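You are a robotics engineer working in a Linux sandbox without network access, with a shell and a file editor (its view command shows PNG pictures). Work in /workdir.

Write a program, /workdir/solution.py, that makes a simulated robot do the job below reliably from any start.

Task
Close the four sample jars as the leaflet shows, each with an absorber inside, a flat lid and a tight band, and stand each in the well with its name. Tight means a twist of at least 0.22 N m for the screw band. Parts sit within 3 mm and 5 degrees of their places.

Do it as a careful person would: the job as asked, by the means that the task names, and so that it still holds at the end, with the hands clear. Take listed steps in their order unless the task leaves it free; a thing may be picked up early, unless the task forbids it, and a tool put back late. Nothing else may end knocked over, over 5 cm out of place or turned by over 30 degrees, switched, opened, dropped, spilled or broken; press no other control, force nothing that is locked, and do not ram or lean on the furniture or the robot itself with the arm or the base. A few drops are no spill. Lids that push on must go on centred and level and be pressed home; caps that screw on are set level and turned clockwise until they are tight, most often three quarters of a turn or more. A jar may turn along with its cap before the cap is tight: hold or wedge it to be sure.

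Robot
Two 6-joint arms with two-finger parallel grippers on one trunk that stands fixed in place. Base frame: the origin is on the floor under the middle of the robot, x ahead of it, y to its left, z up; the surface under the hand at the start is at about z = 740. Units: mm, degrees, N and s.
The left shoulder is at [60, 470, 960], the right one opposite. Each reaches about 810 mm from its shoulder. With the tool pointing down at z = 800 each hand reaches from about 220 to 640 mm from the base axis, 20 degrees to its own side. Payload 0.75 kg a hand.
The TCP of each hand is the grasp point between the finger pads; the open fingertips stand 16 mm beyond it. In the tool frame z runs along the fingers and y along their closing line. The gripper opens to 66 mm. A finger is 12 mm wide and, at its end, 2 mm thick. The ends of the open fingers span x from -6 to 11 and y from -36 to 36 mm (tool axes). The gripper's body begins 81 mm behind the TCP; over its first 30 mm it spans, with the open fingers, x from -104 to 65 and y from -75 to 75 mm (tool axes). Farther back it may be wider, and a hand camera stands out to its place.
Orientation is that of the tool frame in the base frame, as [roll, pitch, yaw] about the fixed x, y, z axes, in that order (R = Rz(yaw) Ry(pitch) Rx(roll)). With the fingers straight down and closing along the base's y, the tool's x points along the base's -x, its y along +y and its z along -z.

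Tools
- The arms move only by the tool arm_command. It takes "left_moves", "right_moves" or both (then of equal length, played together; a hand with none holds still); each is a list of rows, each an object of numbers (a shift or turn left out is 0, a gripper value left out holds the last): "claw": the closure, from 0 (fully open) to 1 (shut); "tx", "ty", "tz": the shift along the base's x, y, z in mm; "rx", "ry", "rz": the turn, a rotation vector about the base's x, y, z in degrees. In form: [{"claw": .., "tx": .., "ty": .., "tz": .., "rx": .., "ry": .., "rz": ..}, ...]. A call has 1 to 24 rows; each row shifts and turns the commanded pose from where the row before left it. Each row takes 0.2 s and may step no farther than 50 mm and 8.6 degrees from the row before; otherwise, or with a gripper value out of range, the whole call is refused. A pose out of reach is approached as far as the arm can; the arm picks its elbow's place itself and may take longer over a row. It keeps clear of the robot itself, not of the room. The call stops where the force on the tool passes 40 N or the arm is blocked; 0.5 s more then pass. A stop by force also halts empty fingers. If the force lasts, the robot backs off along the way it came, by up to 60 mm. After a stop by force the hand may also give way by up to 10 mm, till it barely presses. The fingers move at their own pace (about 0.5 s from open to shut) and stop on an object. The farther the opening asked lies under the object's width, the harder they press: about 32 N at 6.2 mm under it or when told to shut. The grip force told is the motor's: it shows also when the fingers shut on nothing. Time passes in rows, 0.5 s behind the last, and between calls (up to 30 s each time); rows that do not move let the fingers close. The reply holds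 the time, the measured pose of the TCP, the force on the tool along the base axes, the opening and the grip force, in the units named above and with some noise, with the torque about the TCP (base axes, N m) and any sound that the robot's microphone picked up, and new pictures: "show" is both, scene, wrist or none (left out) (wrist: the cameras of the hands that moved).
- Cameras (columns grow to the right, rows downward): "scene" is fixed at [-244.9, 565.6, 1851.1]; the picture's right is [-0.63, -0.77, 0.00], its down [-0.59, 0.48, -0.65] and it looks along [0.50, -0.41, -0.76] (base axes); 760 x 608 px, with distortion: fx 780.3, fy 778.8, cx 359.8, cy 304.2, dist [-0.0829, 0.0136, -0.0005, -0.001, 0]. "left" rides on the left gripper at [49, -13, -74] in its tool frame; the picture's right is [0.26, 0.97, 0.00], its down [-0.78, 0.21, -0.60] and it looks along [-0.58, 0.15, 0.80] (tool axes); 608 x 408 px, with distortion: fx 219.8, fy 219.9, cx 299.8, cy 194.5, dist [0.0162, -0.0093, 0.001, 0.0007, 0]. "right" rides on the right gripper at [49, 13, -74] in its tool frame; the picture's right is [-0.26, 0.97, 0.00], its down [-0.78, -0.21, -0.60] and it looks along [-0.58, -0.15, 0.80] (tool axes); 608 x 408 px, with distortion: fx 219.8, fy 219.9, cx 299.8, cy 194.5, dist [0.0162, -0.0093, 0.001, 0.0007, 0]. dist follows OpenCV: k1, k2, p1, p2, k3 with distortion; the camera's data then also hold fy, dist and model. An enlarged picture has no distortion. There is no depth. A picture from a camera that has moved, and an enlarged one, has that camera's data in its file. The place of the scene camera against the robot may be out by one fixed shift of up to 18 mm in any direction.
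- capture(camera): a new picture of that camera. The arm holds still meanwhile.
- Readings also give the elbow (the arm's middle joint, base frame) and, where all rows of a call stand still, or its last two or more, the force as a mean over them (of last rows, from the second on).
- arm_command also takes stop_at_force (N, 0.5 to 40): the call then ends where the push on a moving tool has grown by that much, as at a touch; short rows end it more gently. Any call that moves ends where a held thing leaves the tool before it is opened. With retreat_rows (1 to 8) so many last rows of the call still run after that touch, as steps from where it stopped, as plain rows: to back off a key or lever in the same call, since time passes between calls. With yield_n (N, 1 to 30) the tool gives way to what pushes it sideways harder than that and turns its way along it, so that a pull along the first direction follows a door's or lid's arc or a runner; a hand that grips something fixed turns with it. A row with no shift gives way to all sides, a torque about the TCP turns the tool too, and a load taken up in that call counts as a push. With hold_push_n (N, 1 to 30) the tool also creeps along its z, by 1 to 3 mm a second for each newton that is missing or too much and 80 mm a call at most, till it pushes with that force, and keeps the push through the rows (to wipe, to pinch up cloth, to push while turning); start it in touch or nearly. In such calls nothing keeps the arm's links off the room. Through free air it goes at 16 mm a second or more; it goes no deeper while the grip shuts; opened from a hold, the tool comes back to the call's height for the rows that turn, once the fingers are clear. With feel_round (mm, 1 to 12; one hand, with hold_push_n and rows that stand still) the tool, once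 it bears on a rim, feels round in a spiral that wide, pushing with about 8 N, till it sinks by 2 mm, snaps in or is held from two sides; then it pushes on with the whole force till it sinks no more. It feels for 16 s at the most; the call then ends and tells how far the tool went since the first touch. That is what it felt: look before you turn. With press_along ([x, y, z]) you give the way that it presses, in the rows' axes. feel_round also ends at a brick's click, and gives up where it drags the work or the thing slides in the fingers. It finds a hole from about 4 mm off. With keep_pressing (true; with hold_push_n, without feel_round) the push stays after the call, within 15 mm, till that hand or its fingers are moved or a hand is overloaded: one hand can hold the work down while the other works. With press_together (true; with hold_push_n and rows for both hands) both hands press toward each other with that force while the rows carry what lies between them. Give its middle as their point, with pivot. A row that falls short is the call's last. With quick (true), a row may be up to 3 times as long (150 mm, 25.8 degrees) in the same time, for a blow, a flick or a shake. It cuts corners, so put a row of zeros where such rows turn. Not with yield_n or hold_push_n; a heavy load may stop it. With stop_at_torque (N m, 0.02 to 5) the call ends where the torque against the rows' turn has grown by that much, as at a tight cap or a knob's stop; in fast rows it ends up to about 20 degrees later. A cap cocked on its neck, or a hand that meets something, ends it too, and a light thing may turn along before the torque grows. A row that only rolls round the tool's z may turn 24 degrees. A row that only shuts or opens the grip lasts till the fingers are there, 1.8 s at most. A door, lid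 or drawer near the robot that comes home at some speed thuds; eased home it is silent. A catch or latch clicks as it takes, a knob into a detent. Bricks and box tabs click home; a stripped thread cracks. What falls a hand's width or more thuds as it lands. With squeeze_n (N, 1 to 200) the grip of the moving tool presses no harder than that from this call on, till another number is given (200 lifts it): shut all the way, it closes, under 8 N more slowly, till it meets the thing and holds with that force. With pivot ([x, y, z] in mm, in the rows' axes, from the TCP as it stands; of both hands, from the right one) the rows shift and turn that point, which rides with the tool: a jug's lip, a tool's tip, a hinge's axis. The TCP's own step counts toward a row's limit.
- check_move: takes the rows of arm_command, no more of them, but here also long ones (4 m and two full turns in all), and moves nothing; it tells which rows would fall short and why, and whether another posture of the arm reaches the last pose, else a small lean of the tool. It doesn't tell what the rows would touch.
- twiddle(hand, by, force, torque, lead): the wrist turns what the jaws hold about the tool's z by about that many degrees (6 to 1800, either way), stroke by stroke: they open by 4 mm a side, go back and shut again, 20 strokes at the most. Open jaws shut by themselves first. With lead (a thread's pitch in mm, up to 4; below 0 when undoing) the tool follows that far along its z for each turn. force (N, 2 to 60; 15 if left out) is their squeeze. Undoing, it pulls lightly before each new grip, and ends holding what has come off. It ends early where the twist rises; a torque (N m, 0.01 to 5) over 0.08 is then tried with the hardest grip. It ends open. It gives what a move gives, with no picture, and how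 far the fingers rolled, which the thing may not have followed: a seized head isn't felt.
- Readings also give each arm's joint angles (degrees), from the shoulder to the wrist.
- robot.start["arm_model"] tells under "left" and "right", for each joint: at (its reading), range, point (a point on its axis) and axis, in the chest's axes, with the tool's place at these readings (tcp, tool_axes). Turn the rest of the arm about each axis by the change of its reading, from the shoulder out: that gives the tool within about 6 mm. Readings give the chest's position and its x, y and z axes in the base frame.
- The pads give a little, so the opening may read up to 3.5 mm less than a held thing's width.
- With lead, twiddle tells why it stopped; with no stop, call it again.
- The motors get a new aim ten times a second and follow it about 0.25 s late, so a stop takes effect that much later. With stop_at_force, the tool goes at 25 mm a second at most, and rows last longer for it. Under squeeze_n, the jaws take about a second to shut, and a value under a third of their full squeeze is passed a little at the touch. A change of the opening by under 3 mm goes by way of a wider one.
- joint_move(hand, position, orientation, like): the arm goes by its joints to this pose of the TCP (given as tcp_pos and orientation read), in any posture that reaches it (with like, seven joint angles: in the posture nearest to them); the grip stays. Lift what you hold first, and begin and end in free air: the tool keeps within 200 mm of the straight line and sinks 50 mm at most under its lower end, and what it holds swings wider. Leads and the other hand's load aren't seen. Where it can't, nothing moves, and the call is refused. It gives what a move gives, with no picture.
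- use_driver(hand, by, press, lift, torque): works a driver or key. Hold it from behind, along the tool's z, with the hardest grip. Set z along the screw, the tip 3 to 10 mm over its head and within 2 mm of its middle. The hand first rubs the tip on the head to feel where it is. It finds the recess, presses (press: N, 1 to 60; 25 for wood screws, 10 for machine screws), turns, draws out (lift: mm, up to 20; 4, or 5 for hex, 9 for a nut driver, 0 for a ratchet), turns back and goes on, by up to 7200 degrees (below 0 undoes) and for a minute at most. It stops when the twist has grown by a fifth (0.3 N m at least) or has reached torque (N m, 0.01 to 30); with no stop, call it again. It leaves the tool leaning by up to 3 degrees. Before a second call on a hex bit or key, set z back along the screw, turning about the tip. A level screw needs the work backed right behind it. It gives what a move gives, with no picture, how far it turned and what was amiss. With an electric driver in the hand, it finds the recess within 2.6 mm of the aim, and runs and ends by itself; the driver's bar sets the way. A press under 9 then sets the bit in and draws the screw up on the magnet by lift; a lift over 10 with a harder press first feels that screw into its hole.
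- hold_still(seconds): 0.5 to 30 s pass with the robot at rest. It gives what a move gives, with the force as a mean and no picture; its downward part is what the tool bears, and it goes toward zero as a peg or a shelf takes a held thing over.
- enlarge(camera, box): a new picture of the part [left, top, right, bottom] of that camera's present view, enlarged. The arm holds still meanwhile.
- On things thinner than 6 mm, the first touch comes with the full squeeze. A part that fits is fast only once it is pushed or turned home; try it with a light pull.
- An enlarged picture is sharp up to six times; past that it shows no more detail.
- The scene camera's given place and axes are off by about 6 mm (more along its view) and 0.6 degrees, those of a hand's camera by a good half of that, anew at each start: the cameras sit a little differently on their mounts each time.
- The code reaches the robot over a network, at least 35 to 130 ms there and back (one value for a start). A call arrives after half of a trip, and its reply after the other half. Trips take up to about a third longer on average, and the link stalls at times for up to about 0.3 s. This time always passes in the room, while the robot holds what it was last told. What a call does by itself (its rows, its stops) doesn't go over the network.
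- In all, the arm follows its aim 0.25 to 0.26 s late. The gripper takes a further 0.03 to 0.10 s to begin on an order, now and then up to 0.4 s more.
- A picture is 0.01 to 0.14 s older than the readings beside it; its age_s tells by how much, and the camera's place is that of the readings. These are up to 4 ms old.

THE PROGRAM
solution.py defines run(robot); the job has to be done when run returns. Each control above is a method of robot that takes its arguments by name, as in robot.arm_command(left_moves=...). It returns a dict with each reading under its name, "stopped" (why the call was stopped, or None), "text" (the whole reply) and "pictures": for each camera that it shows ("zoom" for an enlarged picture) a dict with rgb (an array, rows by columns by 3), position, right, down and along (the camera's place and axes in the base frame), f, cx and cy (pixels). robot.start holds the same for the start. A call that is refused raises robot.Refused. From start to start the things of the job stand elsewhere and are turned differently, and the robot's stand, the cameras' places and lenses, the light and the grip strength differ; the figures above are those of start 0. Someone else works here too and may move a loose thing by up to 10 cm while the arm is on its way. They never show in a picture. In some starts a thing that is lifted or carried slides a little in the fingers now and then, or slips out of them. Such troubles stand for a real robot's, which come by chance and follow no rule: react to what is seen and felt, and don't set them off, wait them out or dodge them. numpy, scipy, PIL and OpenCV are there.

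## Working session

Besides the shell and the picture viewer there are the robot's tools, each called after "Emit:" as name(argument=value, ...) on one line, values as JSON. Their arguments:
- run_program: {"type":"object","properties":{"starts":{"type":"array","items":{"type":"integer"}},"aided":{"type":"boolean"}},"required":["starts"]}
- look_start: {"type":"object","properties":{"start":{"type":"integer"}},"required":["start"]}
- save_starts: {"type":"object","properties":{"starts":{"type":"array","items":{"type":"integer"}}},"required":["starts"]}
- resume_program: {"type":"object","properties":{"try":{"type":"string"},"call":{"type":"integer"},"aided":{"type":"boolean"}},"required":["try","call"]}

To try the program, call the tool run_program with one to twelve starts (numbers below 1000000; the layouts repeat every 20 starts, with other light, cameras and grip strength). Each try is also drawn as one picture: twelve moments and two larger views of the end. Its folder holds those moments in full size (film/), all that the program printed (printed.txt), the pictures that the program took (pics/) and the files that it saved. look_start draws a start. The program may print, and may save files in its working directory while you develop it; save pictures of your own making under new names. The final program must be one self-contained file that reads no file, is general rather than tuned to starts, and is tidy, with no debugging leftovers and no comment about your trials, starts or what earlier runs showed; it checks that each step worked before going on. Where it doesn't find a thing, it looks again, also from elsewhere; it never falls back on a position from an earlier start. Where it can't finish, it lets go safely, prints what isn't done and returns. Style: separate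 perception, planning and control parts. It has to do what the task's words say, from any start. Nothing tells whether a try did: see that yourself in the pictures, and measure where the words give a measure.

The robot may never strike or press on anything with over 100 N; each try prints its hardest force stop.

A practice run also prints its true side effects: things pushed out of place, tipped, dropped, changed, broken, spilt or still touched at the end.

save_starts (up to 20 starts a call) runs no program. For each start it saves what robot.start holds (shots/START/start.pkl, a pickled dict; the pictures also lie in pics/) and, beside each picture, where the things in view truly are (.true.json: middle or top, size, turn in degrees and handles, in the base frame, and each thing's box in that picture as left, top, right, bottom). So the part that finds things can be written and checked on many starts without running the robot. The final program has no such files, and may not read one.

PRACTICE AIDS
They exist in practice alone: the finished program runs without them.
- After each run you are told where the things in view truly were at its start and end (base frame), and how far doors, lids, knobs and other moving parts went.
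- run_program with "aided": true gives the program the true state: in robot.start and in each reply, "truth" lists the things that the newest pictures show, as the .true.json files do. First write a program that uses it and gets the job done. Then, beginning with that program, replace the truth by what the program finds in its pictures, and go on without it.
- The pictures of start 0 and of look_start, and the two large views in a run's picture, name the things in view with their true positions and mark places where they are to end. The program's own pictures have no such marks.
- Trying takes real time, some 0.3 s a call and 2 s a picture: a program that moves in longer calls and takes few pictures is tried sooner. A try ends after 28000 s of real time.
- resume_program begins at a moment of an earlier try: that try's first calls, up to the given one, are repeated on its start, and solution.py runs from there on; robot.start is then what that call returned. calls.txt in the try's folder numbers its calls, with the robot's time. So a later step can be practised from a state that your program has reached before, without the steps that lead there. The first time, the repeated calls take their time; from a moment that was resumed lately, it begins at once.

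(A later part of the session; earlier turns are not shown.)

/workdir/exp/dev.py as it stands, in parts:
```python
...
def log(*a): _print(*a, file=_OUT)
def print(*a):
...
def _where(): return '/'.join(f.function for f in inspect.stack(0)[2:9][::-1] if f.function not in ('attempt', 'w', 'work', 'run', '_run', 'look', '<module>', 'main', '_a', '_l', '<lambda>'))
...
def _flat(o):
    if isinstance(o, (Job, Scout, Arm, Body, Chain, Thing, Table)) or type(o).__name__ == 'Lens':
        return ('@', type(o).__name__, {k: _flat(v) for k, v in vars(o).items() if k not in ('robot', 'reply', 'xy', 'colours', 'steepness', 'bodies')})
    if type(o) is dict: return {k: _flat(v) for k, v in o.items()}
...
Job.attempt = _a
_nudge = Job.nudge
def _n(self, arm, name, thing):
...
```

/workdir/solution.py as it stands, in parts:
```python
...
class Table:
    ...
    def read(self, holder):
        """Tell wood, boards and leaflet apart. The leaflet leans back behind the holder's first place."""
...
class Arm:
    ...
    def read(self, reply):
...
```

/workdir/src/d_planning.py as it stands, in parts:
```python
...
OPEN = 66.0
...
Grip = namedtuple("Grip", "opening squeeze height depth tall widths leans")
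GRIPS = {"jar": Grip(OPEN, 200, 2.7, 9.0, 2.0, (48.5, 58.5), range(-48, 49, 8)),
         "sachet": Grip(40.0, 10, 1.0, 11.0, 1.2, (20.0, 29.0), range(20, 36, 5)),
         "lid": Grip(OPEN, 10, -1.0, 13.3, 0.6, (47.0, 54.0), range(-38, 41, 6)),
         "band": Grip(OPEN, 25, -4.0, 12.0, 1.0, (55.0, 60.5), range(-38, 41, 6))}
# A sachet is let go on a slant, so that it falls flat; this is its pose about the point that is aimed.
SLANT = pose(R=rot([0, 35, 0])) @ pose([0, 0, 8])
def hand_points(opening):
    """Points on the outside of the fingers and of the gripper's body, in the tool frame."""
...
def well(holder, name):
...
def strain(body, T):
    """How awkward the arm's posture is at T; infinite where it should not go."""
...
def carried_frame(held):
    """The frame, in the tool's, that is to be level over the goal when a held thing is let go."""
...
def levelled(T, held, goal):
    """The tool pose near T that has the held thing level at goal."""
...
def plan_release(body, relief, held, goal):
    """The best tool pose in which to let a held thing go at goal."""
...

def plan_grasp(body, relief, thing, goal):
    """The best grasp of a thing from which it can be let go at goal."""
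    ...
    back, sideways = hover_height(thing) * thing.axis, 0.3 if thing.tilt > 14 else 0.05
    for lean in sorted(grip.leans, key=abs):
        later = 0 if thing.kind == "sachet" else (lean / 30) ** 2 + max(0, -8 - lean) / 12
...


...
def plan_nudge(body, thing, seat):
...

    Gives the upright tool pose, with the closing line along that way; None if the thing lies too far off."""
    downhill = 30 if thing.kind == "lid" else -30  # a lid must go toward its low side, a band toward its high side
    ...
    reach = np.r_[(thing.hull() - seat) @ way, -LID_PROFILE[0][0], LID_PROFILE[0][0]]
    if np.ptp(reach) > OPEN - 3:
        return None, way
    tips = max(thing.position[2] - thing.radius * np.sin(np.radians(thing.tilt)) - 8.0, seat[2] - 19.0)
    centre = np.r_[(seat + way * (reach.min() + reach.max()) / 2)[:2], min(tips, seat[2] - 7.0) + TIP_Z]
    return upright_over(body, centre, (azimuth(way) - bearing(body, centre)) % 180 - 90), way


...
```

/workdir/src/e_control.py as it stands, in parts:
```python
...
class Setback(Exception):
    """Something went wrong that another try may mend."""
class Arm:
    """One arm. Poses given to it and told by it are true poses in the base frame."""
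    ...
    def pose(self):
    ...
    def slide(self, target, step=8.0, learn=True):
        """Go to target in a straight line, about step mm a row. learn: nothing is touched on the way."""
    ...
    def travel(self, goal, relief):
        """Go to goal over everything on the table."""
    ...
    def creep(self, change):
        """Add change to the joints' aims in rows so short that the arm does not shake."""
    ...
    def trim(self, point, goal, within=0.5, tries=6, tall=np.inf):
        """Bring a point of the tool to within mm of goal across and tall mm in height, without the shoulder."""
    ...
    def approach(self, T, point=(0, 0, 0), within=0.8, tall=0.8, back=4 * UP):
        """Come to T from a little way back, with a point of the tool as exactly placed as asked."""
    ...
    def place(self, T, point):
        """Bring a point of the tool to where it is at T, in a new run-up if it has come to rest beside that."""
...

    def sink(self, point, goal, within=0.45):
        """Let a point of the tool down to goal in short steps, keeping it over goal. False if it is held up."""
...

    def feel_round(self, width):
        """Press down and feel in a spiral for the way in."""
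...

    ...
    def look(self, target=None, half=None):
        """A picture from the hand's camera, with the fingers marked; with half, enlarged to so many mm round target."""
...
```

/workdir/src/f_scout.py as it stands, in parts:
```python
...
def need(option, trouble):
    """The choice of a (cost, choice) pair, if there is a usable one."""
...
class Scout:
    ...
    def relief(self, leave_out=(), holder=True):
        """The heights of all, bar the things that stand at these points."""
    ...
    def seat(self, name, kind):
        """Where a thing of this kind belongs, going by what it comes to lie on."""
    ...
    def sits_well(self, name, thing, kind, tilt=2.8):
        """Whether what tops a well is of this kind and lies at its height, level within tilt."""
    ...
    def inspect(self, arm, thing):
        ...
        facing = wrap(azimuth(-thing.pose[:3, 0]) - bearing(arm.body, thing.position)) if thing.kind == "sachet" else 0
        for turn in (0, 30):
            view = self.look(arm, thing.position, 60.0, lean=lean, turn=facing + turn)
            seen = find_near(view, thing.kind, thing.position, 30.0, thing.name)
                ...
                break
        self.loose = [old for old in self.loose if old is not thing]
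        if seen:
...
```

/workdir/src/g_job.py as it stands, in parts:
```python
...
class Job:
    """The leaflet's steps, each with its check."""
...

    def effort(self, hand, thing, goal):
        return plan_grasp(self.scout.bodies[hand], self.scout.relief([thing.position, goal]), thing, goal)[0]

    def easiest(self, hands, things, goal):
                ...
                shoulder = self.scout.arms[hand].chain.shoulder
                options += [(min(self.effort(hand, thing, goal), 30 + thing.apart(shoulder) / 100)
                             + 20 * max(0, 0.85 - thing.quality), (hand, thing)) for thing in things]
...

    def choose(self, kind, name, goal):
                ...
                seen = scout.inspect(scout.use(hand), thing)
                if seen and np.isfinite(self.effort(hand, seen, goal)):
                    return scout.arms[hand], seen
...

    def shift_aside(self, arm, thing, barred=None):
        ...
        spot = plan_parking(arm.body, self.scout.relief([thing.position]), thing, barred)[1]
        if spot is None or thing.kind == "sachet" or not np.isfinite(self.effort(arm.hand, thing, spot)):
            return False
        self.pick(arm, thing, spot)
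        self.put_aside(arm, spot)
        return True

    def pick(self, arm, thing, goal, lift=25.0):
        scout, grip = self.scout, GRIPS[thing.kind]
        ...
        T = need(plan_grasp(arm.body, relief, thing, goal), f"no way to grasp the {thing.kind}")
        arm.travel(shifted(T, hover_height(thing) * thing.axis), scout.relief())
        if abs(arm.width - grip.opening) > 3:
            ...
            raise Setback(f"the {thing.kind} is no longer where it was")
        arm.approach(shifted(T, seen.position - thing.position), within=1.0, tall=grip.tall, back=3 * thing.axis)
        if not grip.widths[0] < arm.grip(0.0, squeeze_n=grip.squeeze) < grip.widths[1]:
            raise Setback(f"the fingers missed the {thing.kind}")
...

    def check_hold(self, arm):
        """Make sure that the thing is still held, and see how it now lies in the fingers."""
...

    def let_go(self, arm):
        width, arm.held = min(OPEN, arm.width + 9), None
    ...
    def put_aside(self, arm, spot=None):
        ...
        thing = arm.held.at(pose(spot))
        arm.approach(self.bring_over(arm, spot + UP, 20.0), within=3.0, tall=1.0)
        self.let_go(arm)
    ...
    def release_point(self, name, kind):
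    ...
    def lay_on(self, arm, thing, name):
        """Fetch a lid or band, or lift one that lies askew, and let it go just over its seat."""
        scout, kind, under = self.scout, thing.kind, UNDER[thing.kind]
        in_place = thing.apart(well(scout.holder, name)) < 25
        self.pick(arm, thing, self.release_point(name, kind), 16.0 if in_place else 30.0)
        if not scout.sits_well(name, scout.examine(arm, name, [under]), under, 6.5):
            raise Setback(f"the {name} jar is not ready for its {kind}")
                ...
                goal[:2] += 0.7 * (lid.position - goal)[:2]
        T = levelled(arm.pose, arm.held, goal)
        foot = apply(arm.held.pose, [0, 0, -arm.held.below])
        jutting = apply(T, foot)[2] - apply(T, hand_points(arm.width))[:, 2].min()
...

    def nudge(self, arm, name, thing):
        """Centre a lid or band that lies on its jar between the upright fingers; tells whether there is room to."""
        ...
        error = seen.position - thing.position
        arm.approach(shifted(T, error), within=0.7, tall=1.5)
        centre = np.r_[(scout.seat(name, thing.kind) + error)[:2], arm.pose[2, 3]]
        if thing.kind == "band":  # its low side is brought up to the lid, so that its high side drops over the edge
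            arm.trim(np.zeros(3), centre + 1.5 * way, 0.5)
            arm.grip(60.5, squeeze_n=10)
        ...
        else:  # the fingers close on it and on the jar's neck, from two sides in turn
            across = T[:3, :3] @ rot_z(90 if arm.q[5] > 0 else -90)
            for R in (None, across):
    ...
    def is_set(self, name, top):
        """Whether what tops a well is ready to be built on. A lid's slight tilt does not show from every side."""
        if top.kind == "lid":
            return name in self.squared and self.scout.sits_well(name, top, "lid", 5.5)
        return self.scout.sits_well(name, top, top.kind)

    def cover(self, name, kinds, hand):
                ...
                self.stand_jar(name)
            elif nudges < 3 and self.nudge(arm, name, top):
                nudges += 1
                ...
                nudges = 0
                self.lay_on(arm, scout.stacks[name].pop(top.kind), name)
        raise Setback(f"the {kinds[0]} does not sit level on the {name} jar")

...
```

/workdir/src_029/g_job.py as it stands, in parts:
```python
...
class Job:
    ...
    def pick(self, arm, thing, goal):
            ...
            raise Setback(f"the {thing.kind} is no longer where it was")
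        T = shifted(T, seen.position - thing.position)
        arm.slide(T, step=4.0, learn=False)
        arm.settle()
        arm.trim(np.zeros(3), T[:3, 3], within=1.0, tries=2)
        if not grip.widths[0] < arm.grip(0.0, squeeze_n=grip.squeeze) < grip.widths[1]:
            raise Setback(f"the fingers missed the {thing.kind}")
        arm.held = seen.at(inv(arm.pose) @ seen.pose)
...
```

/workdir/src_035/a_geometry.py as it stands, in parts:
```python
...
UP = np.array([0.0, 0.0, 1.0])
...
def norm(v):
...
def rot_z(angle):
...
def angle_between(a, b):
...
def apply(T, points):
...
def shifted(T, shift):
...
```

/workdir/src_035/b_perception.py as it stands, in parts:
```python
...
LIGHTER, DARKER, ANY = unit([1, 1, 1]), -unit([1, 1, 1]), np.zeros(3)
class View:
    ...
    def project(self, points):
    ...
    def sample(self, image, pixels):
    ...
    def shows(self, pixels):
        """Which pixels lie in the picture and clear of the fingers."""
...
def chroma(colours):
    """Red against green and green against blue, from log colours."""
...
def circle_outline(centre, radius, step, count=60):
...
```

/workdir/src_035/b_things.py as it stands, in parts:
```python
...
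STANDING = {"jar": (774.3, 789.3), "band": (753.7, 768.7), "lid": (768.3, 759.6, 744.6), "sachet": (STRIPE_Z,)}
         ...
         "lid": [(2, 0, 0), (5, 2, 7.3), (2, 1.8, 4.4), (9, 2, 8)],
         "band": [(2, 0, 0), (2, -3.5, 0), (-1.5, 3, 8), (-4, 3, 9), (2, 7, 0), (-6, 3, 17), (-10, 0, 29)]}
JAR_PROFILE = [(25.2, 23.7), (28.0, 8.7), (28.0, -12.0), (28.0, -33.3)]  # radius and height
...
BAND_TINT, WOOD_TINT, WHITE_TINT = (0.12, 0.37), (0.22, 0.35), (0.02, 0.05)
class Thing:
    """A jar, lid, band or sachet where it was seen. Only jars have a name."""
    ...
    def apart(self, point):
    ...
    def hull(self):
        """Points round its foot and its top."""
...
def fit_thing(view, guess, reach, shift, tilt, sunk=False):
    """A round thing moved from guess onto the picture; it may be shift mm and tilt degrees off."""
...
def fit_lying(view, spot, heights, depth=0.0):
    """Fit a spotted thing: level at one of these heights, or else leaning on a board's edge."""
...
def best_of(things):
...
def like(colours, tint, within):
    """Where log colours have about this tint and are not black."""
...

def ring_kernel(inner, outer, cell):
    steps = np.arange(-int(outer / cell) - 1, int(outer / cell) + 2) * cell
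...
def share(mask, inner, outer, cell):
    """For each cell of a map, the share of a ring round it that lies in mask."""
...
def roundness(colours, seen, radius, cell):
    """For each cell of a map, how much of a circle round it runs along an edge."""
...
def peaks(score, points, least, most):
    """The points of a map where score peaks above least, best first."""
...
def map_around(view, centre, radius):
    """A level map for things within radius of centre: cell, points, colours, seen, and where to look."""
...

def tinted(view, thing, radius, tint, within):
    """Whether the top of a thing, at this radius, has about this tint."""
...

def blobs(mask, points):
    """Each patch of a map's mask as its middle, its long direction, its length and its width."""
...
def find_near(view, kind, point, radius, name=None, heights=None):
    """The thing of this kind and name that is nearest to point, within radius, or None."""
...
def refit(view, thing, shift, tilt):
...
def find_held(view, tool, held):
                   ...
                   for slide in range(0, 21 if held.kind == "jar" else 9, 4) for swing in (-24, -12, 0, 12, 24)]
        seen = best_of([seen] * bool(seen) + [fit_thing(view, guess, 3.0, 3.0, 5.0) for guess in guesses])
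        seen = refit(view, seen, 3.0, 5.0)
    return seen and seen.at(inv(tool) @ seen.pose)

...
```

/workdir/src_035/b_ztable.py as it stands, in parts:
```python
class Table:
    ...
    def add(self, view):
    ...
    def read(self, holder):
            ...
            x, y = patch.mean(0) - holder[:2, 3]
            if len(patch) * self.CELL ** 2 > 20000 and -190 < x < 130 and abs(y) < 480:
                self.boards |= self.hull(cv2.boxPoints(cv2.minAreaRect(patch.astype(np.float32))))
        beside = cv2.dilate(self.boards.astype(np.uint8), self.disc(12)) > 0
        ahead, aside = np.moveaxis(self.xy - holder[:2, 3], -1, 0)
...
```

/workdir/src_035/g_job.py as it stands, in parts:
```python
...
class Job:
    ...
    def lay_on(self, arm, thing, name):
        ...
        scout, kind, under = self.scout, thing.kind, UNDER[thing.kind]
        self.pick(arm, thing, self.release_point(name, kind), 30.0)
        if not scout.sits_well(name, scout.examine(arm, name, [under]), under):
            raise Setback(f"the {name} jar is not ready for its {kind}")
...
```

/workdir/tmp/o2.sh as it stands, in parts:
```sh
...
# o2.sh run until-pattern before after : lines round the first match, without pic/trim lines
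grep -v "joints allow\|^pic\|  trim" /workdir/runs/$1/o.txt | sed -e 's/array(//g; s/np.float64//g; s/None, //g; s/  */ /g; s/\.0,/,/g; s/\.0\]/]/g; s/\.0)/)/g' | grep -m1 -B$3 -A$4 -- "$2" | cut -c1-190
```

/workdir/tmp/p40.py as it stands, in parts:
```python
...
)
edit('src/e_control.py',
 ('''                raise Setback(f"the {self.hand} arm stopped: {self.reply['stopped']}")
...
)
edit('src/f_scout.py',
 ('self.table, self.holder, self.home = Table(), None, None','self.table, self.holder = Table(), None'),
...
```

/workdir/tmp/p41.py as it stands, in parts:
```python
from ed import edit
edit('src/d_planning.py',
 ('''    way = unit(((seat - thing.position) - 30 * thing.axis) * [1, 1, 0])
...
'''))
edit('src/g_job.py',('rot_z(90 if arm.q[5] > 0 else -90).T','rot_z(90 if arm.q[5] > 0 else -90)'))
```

View /workdir/tmp/a.png

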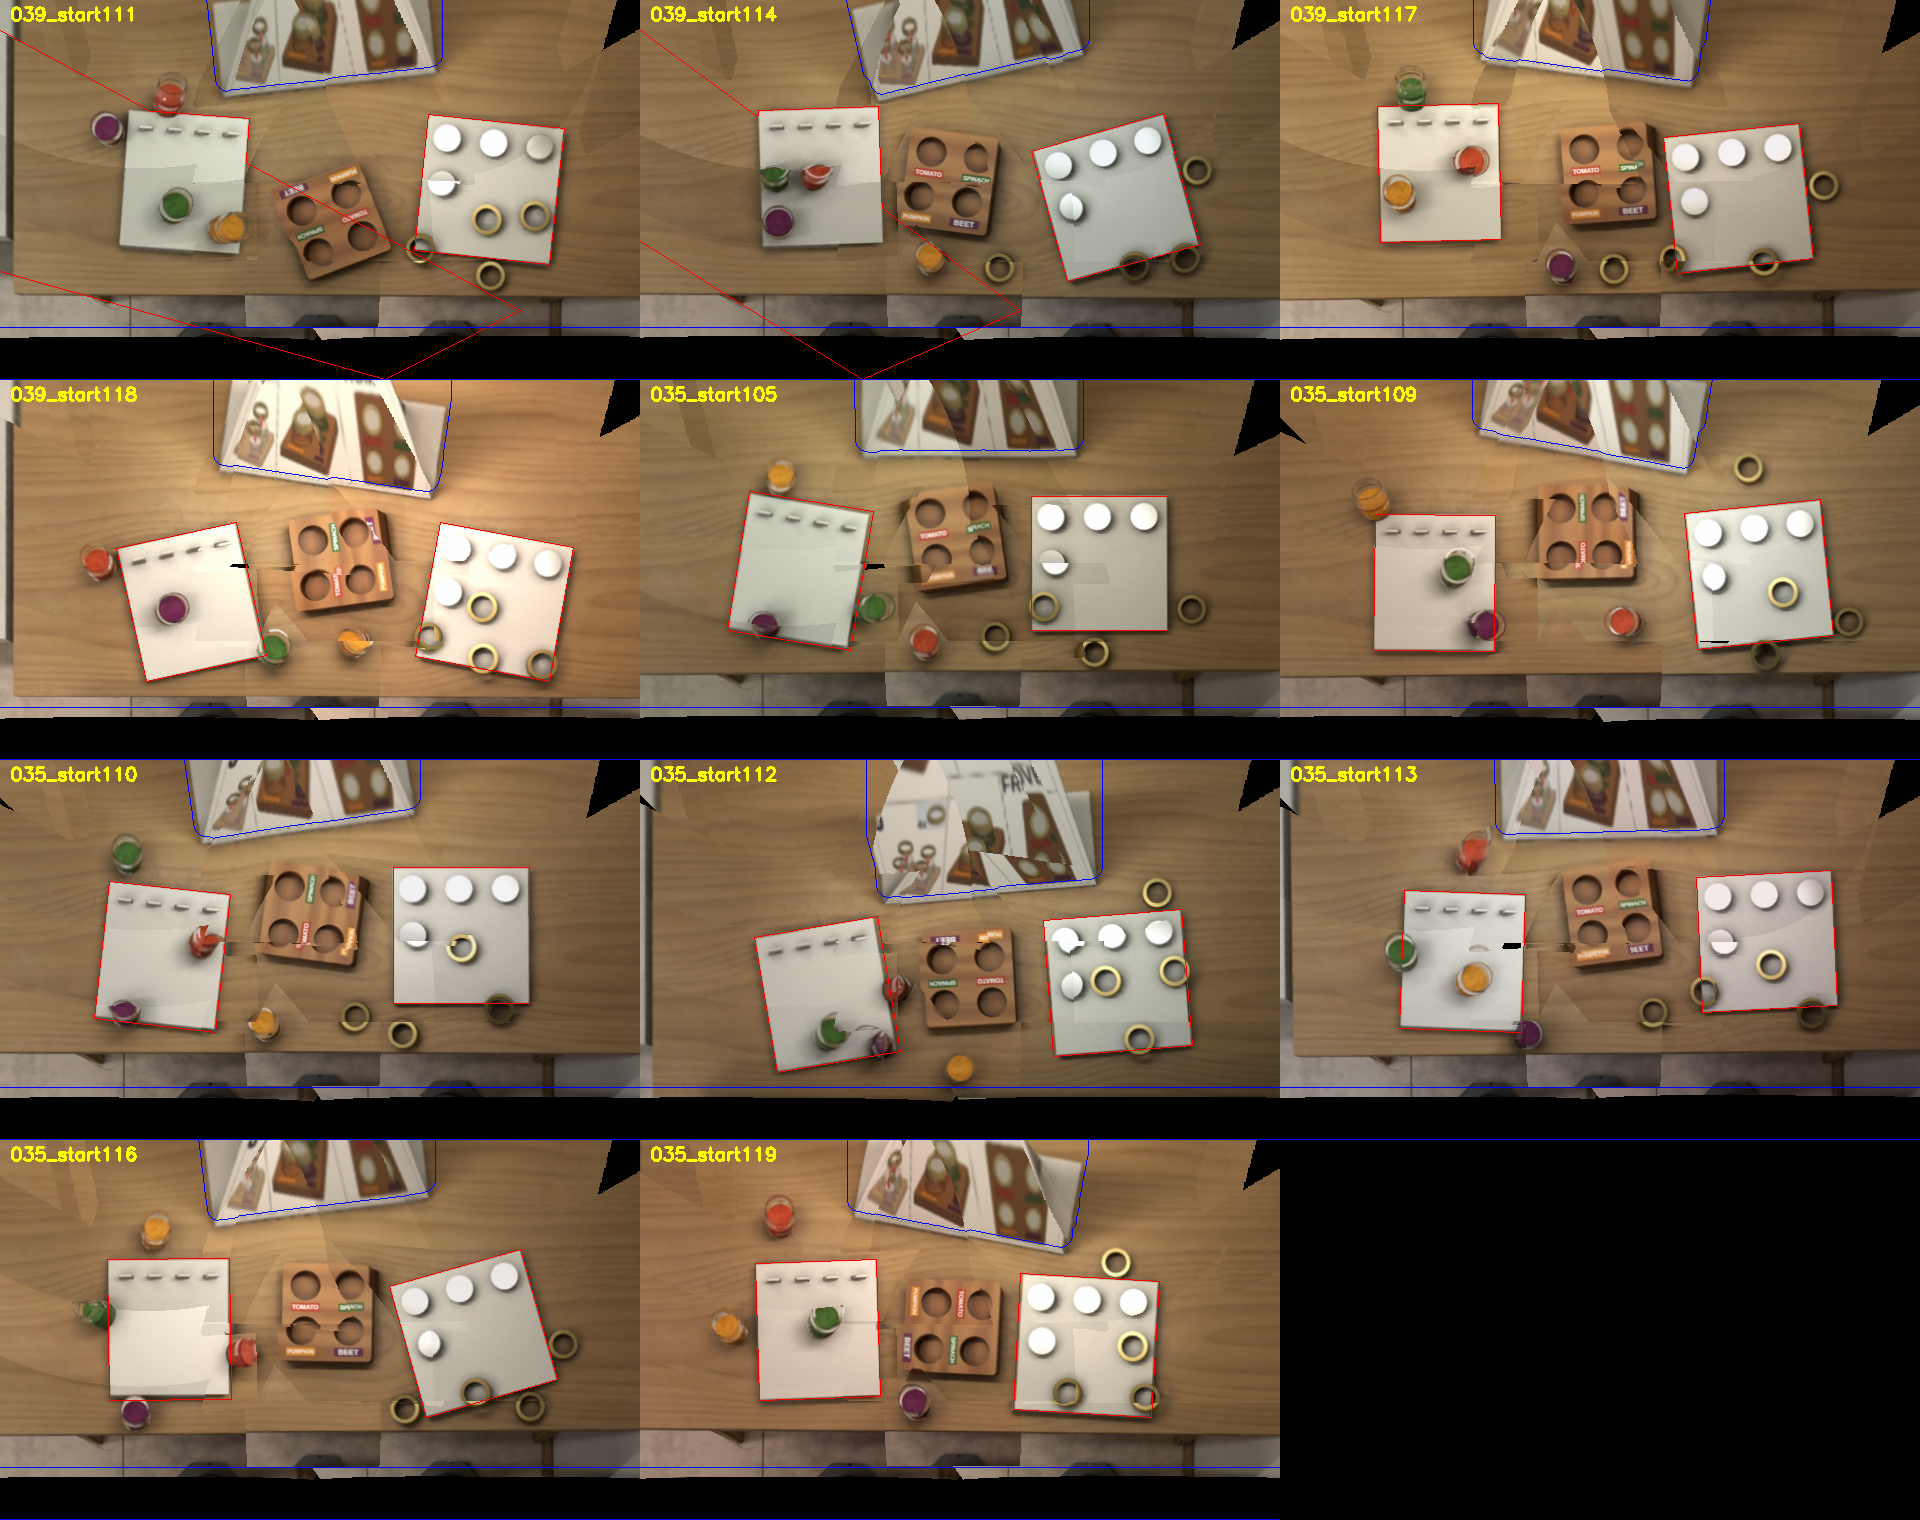

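```bash
cd /workdir; cat > tmp/p42.py <<'EOF'
from ed import edit
edit('src/b_ztable.py',
 (('            if len(patch) * self.CELL ** 2 > 20000','        beside ='),'''            box = cv2.minAreaRect(patch.astype(np.float32))
            if len(patch) * self.CELL ** 2 > 20000 and max(box[1]) < 380 and -190 < x < 130 and abs(y) < 480:
                self.boards |= self.hull(cv2.boxPoints(box))
'''))
edit('src/b_things.py',
 ('(-6, 3, 17), (-10, 0, 29)]}','(-6, 3, 17), (-10, 0, 29), (-17.5, -3, 44)]}'),
 ('''def ring_kernel(''','''def is_brass(colours):
    """Where log colours are those of a band, in plain light or in glare."""
    glare = (colours[..., 1] > np.log(255)) & (chroma(colours)[..., 1] > 0.085)
    return glare | like(colours, BAND_TINT, 0.21)


def is_lid_white(colours):
    return like(colours, WHITE_TINT, 0.2)


def ring_kernel('''),
 (('def tinted(','def blobs('),'''def tinted(view, thing, radius, test):
    """Whether the top of a thing, at this radius, mostly passes a test of its colour."""
    pixels = view.project(apply(thing.pose, circle_outline((0, 0, 0), radius, ANY, 24)[:, :3]))
    pixels = pixels[view.shows(pixels)]
    return len(pixels) > 0 and test(view.sample(view.log, pixels[None])).mean() > 0.6


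def looks_right(view, thing):
    """Whether a fitted round thing has the colour of its kind."""
    if thing.kind == "jar":
        return filling_map(view, thing, 23.0)[0].sum() > 150 / 0.5 ** 2
    return tinted(view, thing, *{"lid": (22.5, is_lid_white), "band": (25.2, is_brass)}[thing.kind])


def find_lids(view, centre, radius, heights=STANDING["lid"]):
    cell, points, colours, seen, near = map_around(view, centre, radius)
    score = roundness(colours, seen, 26.0, cell) * share(is_lid_white(colours), 0, 20, cell) * near
    found = [fit_lying(view, Thing("lid", pose(point)), heights) for point in peaks(score, points, 0.25, 6)]
    return [lid for lid in found if lid.quality > 0.7 and looks_right(view, lid)]


def find_bands(view, centre, radius, heights=STANDING["band"]):
    found = []
    for z in (centre[2], *heights) if radius < 100 else centre[2:]:  # from close by, the height changes a ring's size
        cell, points, colours, seen, near = map_around(view, np.r_[centre[:2], z], radius)
        score = roundness(colours, seen, 21.6, cell) + roundness(colours, seen, 28.75, cell)
        score *= share(is_brass(colours), 23, 27, cell) * near / 2
        for point in peaks(score, points, 0.16, 6):
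            if all(band.apart(point) > 20 or band.quality < 0.85 for band in found):
                found.append(fit_lying(view, Thing("band", pose(point)), heights))
    found = [band for band in found if band.quality > 0.62 and looks_right(view, band)]
    return [band for band in found if band is best_of(other for other in found if other.apart(band.position) < 20)]


'''),
 ('''        seen = best_of([seen] * bool(seen) + [fit_thing(view, guess, 3.0, 3.0, 5.0) for guess in guesses])
        seen = refit(view, seen, 3.0, 5.0)
''','''        moved = refit(view, best_of(fit_thing(view, guess, 3.0, 3.0, 5.0) for guess in guesses), 3.0, 5.0)
        seen = moved if seen is None or (moved and moved.quality > seen.quality + 0.06) else seen
'''))
edit('src/d_planning.py',
 ('range(-48, 49, 8)),','range(-32, 25, 8)),'),
 ('# A sachet is let go','STEEP_LEANS = range(-48, 49, 8)  # for a jar that is only to be set down within easier reach\n# A sachet is let go'),
 ('def plan_grasp(body, relief, thing, goal):','def plan_grasp(body, relief, thing, goal, steep=False):'),
 ('sorted(grip.leans, key=abs)','sorted(STEEP_LEANS if steep and thing.kind == "jar" else grip.leans, key=abs)'),
 ('''None if the thing lies too far off."""''','''None if the thing lies too far off:
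    a lid then hangs in the jar's mouth, a band round its neck."""'''),
 ('if np.ptp(reach) > OPEN - 3:','if np.ptp(reach) > OPEN - 3 or thing.tilt > 20 or (thing.kind == "lid" and thing.apart(seat) > 4.5):'),
 ('''    tips = max(thing.position[2] - thing.radius * np.sin(np.radians(thing.tilt)) - 8.0, seat[2] - 19.0)
''','''    tips = thing.position[2] - thing.radius * np.sin(np.radians(thing.tilt)) - 7.0
'''))
edit('src/e_control.py',
 (('    def sink(self, point','    def feel_round('),'''    def sink(self, point, goal, within=0.45, back=UP):
        """Let a point of the tool down to goal in short steps, keeping it in line. False if it is held up."""
        def height():
            return (apply(self.pose, point)[2] - goal[2]) / back[2]

        lag = 0.0
        while lag < 5:
            before = height()
            if before < 0.5:
                return True
            self.trim(point, goal + before * back, within, tries=3)
            step = min(before + 0.3, 2.0)
            change = self.body.joints(shifted(self.pose, -step * back)) - self.q
            self.creep(change * (np.abs(change) > 0.02))
            lag = max(0.0, lag + step - before + height())
        return False

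    def straddle(self, T, top, back=UP):
        """Come down to T with the open fingers round a thing that leaves them little room; top is its height there."""
        entry = (top + 2.0 - apply(T, hand_points(self.width))[:, 2].min()) * back
        self.approach(shifted(T, entry), within=1.0, tall=2.0, back=2 * back)
        if not self.sink(np.zeros(3), T[:3, 3], 0.9, back):
            raise Setback("the fingers have come down on something")
        self.trim(np.zeros(3), T[:3, 3], 1.0, 4, 1.2)

'''))
edit('src/f_scout.py',
 (('        for turn in (0, 30):\n            view = self.look(arm, thing.position, 60.0','        self.loose = [old for old in self.loose if old is not thing]'),'''        seen = None
        for turn in (0, 30):
            view = self.look(arm, thing.position, 60.0, lean=lean, turn=facing + turn)
            seen = best_of(filter(None, [seen, find_near(view, thing.kind, thing.position, 30.0, thing.name)]))
            if seen and seen.quality >= 0.8:
                break
'''))
edit('src/g_job.py',
 ('''    def effort(self, hand, thing, goal):
        return plan_grasp(self.scout.bodies[hand], self.scout.relief([thing.position, goal]), thing, goal)[0]
''','''    def grasp(self, hand, thing, goal, steep=False):
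        """The cost and the tool pose of this hand's best grasp of a thing that is to go to goal."""
        return plan_grasp(self.scout.bodies[hand], self.scout.relief([thing.position, goal]), thing, goal, steep)
'''),
 ('min(self.effort(hand, thing, goal), 30','min(self.grasp(hand, thing, goal)[0], 30'),
 ('np.isfinite(self.effort(hand, seen, goal))','np.isfinite(self.grasp(hand, seen, goal)[0])'),
 ('not np.isfinite(self.effort(arm.hand, thing, spot)):','not np.isfinite(self.grasp(arm.hand, thing, spot, True)[0]):'),
 ('        self.pick(arm, thing, spot)\n','        self.pick(arm, thing, spot, steep=True)\n'),
 (('    def pick(self','        arm.travel(shifted(T, hover_height'),'''    def pick(self, arm, thing, goal, lift=25.0, steep=False):
        scout, grip = self.scout, GRIPS[thing.kind]
        T = need(self.grasp(arm.hand, thing, goal, steep), f"no way to grasp the {thing.kind}")
'''),
 ('''        arm.approach(shifted(T, seen.position - thing.position), within=1.0, tall=grip.tall, back=3 * thing.axis)
''','''        T = shifted(T, seen.position - thing.position)
        if thing.kind == "band":
            arm.straddle(T, seen.position[2], seen.axis)
        else:
            arm.approach(T, within=1.0, tall=grip.tall, back=3 * thing.axis)
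'''),
 (('    def check_hold(','    def let_go('),'''    def check_hold(self, arm, must_see=True):
        """Make sure that the thing is still held, and see how it now lies in the fingers."""
        held = arm.held
        side_on = held.kind == "jar" and angle_between(held.axis, arm.body.mount[:3, 3] - held.position) > 60
        if held.kind != "sachet" and (must_see or not side_on) and arm.width > GRIPS[held.kind].widths[0]:
            held = find_held(arm.look(apply(arm.pose, held.position - 8 * held.axis), 50.0), arm.pose, held)
        if (held is None and must_see) or arm.width < GRIPS[arm.held.kind].widths[0]:
            raise Setback(f"the {arm.held.kind} is not in the fingers as it should be")
        arm.held = held or arm.held

    def bring_over(self, arm, goal, height, must_see=True):
        """Carry the held thing to height above goal and hold it level; gives the tool pose for letting go at goal."""
        T = None
        for _ in range(3):
            if T is not None and np.isfinite(strain(arm.body, shifted(T, height * UP))):
                arm.slide(shifted(T, height * UP))
            else:
                T = need(plan_release(arm.body, self.scout.relief([goal]), arm.held, goal), f"no way to put the {arm.held.kind} down")
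                arm.travel(shifted(T, height * UP), self.scout.relief())
            self.check_hold(arm, must_see)
            T = levelled(T, arm.held, goal)
            if angle_between((arm.pose @ carried_frame(arm.held))[:3, 2], UP) < 2.5 and np.isfinite(strain(arm.body, T)):
                break
        return T

'''),
 ('self.bring_over(arm, spot + UP, 20.0), within','self.bring_over(arm, spot + UP, 20.0, must_see=False), within'),
 ('''        in_place = thing.apart(well(scout.holder, name)) < 25
        self.pick(arm, thing, self.release_point(name, kind), 16.0 if in_place else 30.0)
''','''        self.pick(arm, thing, self.release_point(name, kind), 30.0)
'''),
 ('"""Fetch a lid or band, or lift one that lies askew, and let it go just over its seat."""','"""Take up a lid or band and lay it on a jar."""'),
 (('        T = levelled(arm.pose, arm.held, goal)\n        foot =','    def nudge('),'''        self.drop_on(arm, name, goal)

    def drop_on(self, arm, name, goal):
        """Let the held lid or band go at goal, or so much higher that the fingers touch nothing."""
        T, foot = levelled(arm.pose, arm.held, goal), apply(arm.held.pose, [0, 0, -arm.held.below])
        jutting = apply(T, foot)[2] - apply(T, hand_points(arm.width))[:, 2].min()
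        arm.place(shifted(T, max(jutting, 0.0) * UP), foot)
        self.brought[name].add(arm.held.kind)
        if arm.held.kind == "lid":
            self.squared.discard(name)
        self.let_go(arm)

    def lay_anew(self, arm, name, kind):
        """Lift off a lid or band that is caught, and lay it on again."""
        thing, goal = self.scout.stacks[name].pop(kind), self.release_point(name, kind)
        if kind == "band":
            self.lay_on(arm, thing, name)
        else:  # the fingers may have the jar's neck too, so they rise too little to take it from its well
            self.pick(arm, thing, goal, 8.0)
            self.drop_on(arm, name, goal)

'''),
 ('''        arm.approach(shifted(T, error), within=0.7, tall=1.5)
        centre = np.r_[(scout.seat(name, thing.kind) + error)[:2], arm.pose[2, 3]]
        if thing.kind == "band":  # its low side is brought up to the lid, so that its high side drops over the edge
''','''        centre = np.r_[(scout.seat(name, thing.kind) + error)[:2], T[2, 3]]
        if thing.kind == "band":  # its low side is brought up to the lid, so that its high side drops over the edge
            arm.straddle(shifted(T, error), seen.top)
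'''),
 ('''            across = T[:3, :3] @ rot_z(90''','''            arm.approach(shifted(T, error), within=1.5, tall=1.5)
            across = T[:3, :3] @ rot_z(90'''),
 ('''            return name in self.squared and self.scout.sits_well(name, top, "lid", 5.5)
''','''            centred = top.apart(self.scout.seat(name, "lid")) < 2.3
            return name in self.squared and self.scout.sits_well(name, top, "lid", 5.2 if centred else 2.8)
'''),
 ("A lid's slight tilt does not show from every side.","A lid's slight tilt is hard to tell by sight."),
 ('elif nudges < 3 and self.nudge','elif nudges < (3 if top.kind == "band" else 1) and self.nudge'),
 ('                self.lay_on(arm, scout.stacks[name].pop(top.kind), name)\n','                self.lay_anew(arm, name, top.kind)\n'),
)
edit('exp/dev.py',
 ("or type(o).__name__ == 'Lens':","or isinstance(o, View):"),
 ("'steepness', 'bodies')","'steepness', 'bodies', 'rgb', 'log', 'free')"),
 ("_nudge = Job.nudge","""_settle = Arm.settle
def _s(self):
    f = sys._getframe(1).f_locals; e = apply(self.pose, f['point']) - apply(f['T'], f['point']) - f['back']
    log('    slid to', (f['T'][:3, :3].T @ e).round(1), _where().split('/')[-2:]); _settle(self)
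Arm.settle = _s
_nudge = Job.nudge"""))
EOF
cd tmp; python p42.py; cd ..; ./mk.sh; sed -n 6,30p src/c_calibration.py; cat > tmp/t46.py <<'EOF'
from h import *
import glob
bad=0;n=0;t0=time.time()
for run in ['039_start118','039_start114','039_start117']+['035_start%d'%i for i in (105,109,110,112,113,116,119)]:
    P=load(run)
    for i,p in enumerate(P):
        if p['tag'].endswith('inspect') and p['target'] is not None and 745<p['target'][2]<772 and p['hand']=='right' and 'band' in p['tag'] and p['pic']['f']>300:
            b=find_near(p['view'],'band',p['target'],30.0); n+=1
            tr=[k for k in p['truth'] if k['name'].endswith('band') and norm(np.array(k['centre'][:2])-p['target'][:2])<25]
            if b is None or b.quality<0.88 or (tr and abs(tr[0]['tilt']-b.tilt)>4): print(run,i,b and show(b),tr and (tr[0]['centre'],tr[0]['tilt']))
    s,_,_=scout_of(run); print(run,[sum(t.kind==k for t in s.loose) for k in ('jar','sachet','lid','band')],s.table.boards.sum()*4)
print(n,time.time()-t0)
P=load('039_start114')
for i in (194,197,199): print(show(find_seated(P[i]['view'],'band',np.array([437.5,30,766.5]),'spinach')))
EOF
cd tmp; python t46.py | sed 's/np.float64//g'
```

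```text
class Body:
    """An arm as it truly is: its chain, the offsets of its joint readings, and its camera's mount."""

    SPREAD = np.r_[1.5, 1.0, 1.0, 4.0, 1.5, 4.0, [4.0] * 3, [0.3] * 3]

    def __init__(self, start, hand):
        self.chain = Chain(start, hand)
        self.lens = View(start["pictures"][hand], np.eye(4))
        tool = pose(start[hand + "_tcp_pos"], from_rpy(start[hand + "_orientation"]))
        self.stated_mount = inv(tool) @ stated_camera(start["pictures"][hand])
        self.set(np.zeros(12))

    def set(self, errors):
        self.errors, self.offsets = errors, errors[:6]
        self.mount = pose(self.stated_mount[:3, 3] + errors[6:9], rot(errors[9:]) @ self.stated_mount[:3, :3])

    def tool(self, q):
        return self.chain.forward(q + self.offsets)

    def camera(self, q):
        return self.tool(q) @ self.mount

    def joints(self, T):
        return self.chain.inverse(T) - self.offsets

039_start118 224 ('band', None, [403.1, -268.9, 768.7], 'tilt', 0.0, 'toward', -85, 'q', 0.88) []
039_start118 229 None []
039_start118 230 None []
039_start118 255 None []
039_start118 256 None []
039_start118 276 None []
039_start118 277 None []
039_start118 [4, 6, 4, 4] 143060
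039_start114 178 ('band', None, [325.2, -291.6, 763.8], 'tilt', 23.4, 'toward', -147, 'q', 0.87) ([337.0, -289.0, 759.0], 27)
039_start114 [4, 6, 4, 4] 143336
039_start117 [4, 7, 4, 4] 142508
035_start105 [4, 4, 4, 4] 145500
035_start109 [4, 6, 4, 4] 142396
035_start110 [4, 4, 4, 4] 143480
035_start112 181 None []
035_start112 182 None []
035_start112 [4, 7, 4, 4] 146304
035_start113 [4, 5, 4, 5] 142336
035_start116 [4, 6, 4, 5] 144856
035_start119 [4, 5, 5, 4] 144096
47 279.7338390350342
('band', None, [445.3, 13.5, 813.5], 'tilt', 44.4, 'toward', -66, 'q', 0.95)
('band', None, [444.8, 13.6, 813.2], 'tilt', 44.5, 'toward', -66, 'q', 0.93)
('band', None, [445.4, 13.1, 813.4], 'tilt', 44.3, 'toward', -66, 'q', 0.94)
```

```bash
cd /workdir; ls; wc -l src/*.py; cat mk.sh; ./mk.sh dev; wc -l solution.py; python -c "import ast;ast.parse(open('solution.py').read())"
```

```text
exp
mk.sh
pics
runs
shots
solution.py
src
src_029
src_032
src_035
start0
tmp
   165 src/a_geometry.py
   249 src/b_perception.py
   391 src/b_things.py
    55 src/b_ztable.py
    71 src/c_calibration.py
   304 src/d_planning.py
   249 src/e_control.py
   206 src/f_scout.py
   462 src/g_job.py
  2152 total
#!/bin/bash
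# ./mk.sh -> final file; ./mk.sh dev [more] -> with development hooks
cd /workdir; cat src/[a-g]_*.py > solution.py; for e in "$@"; do cat exp/$e.py >> solution.py; done; python -c "import ast;ast.parse(open('solution.py').read())"; python -m pyflakes solution.py 2>/dev/null | head
2268 solution.py
```

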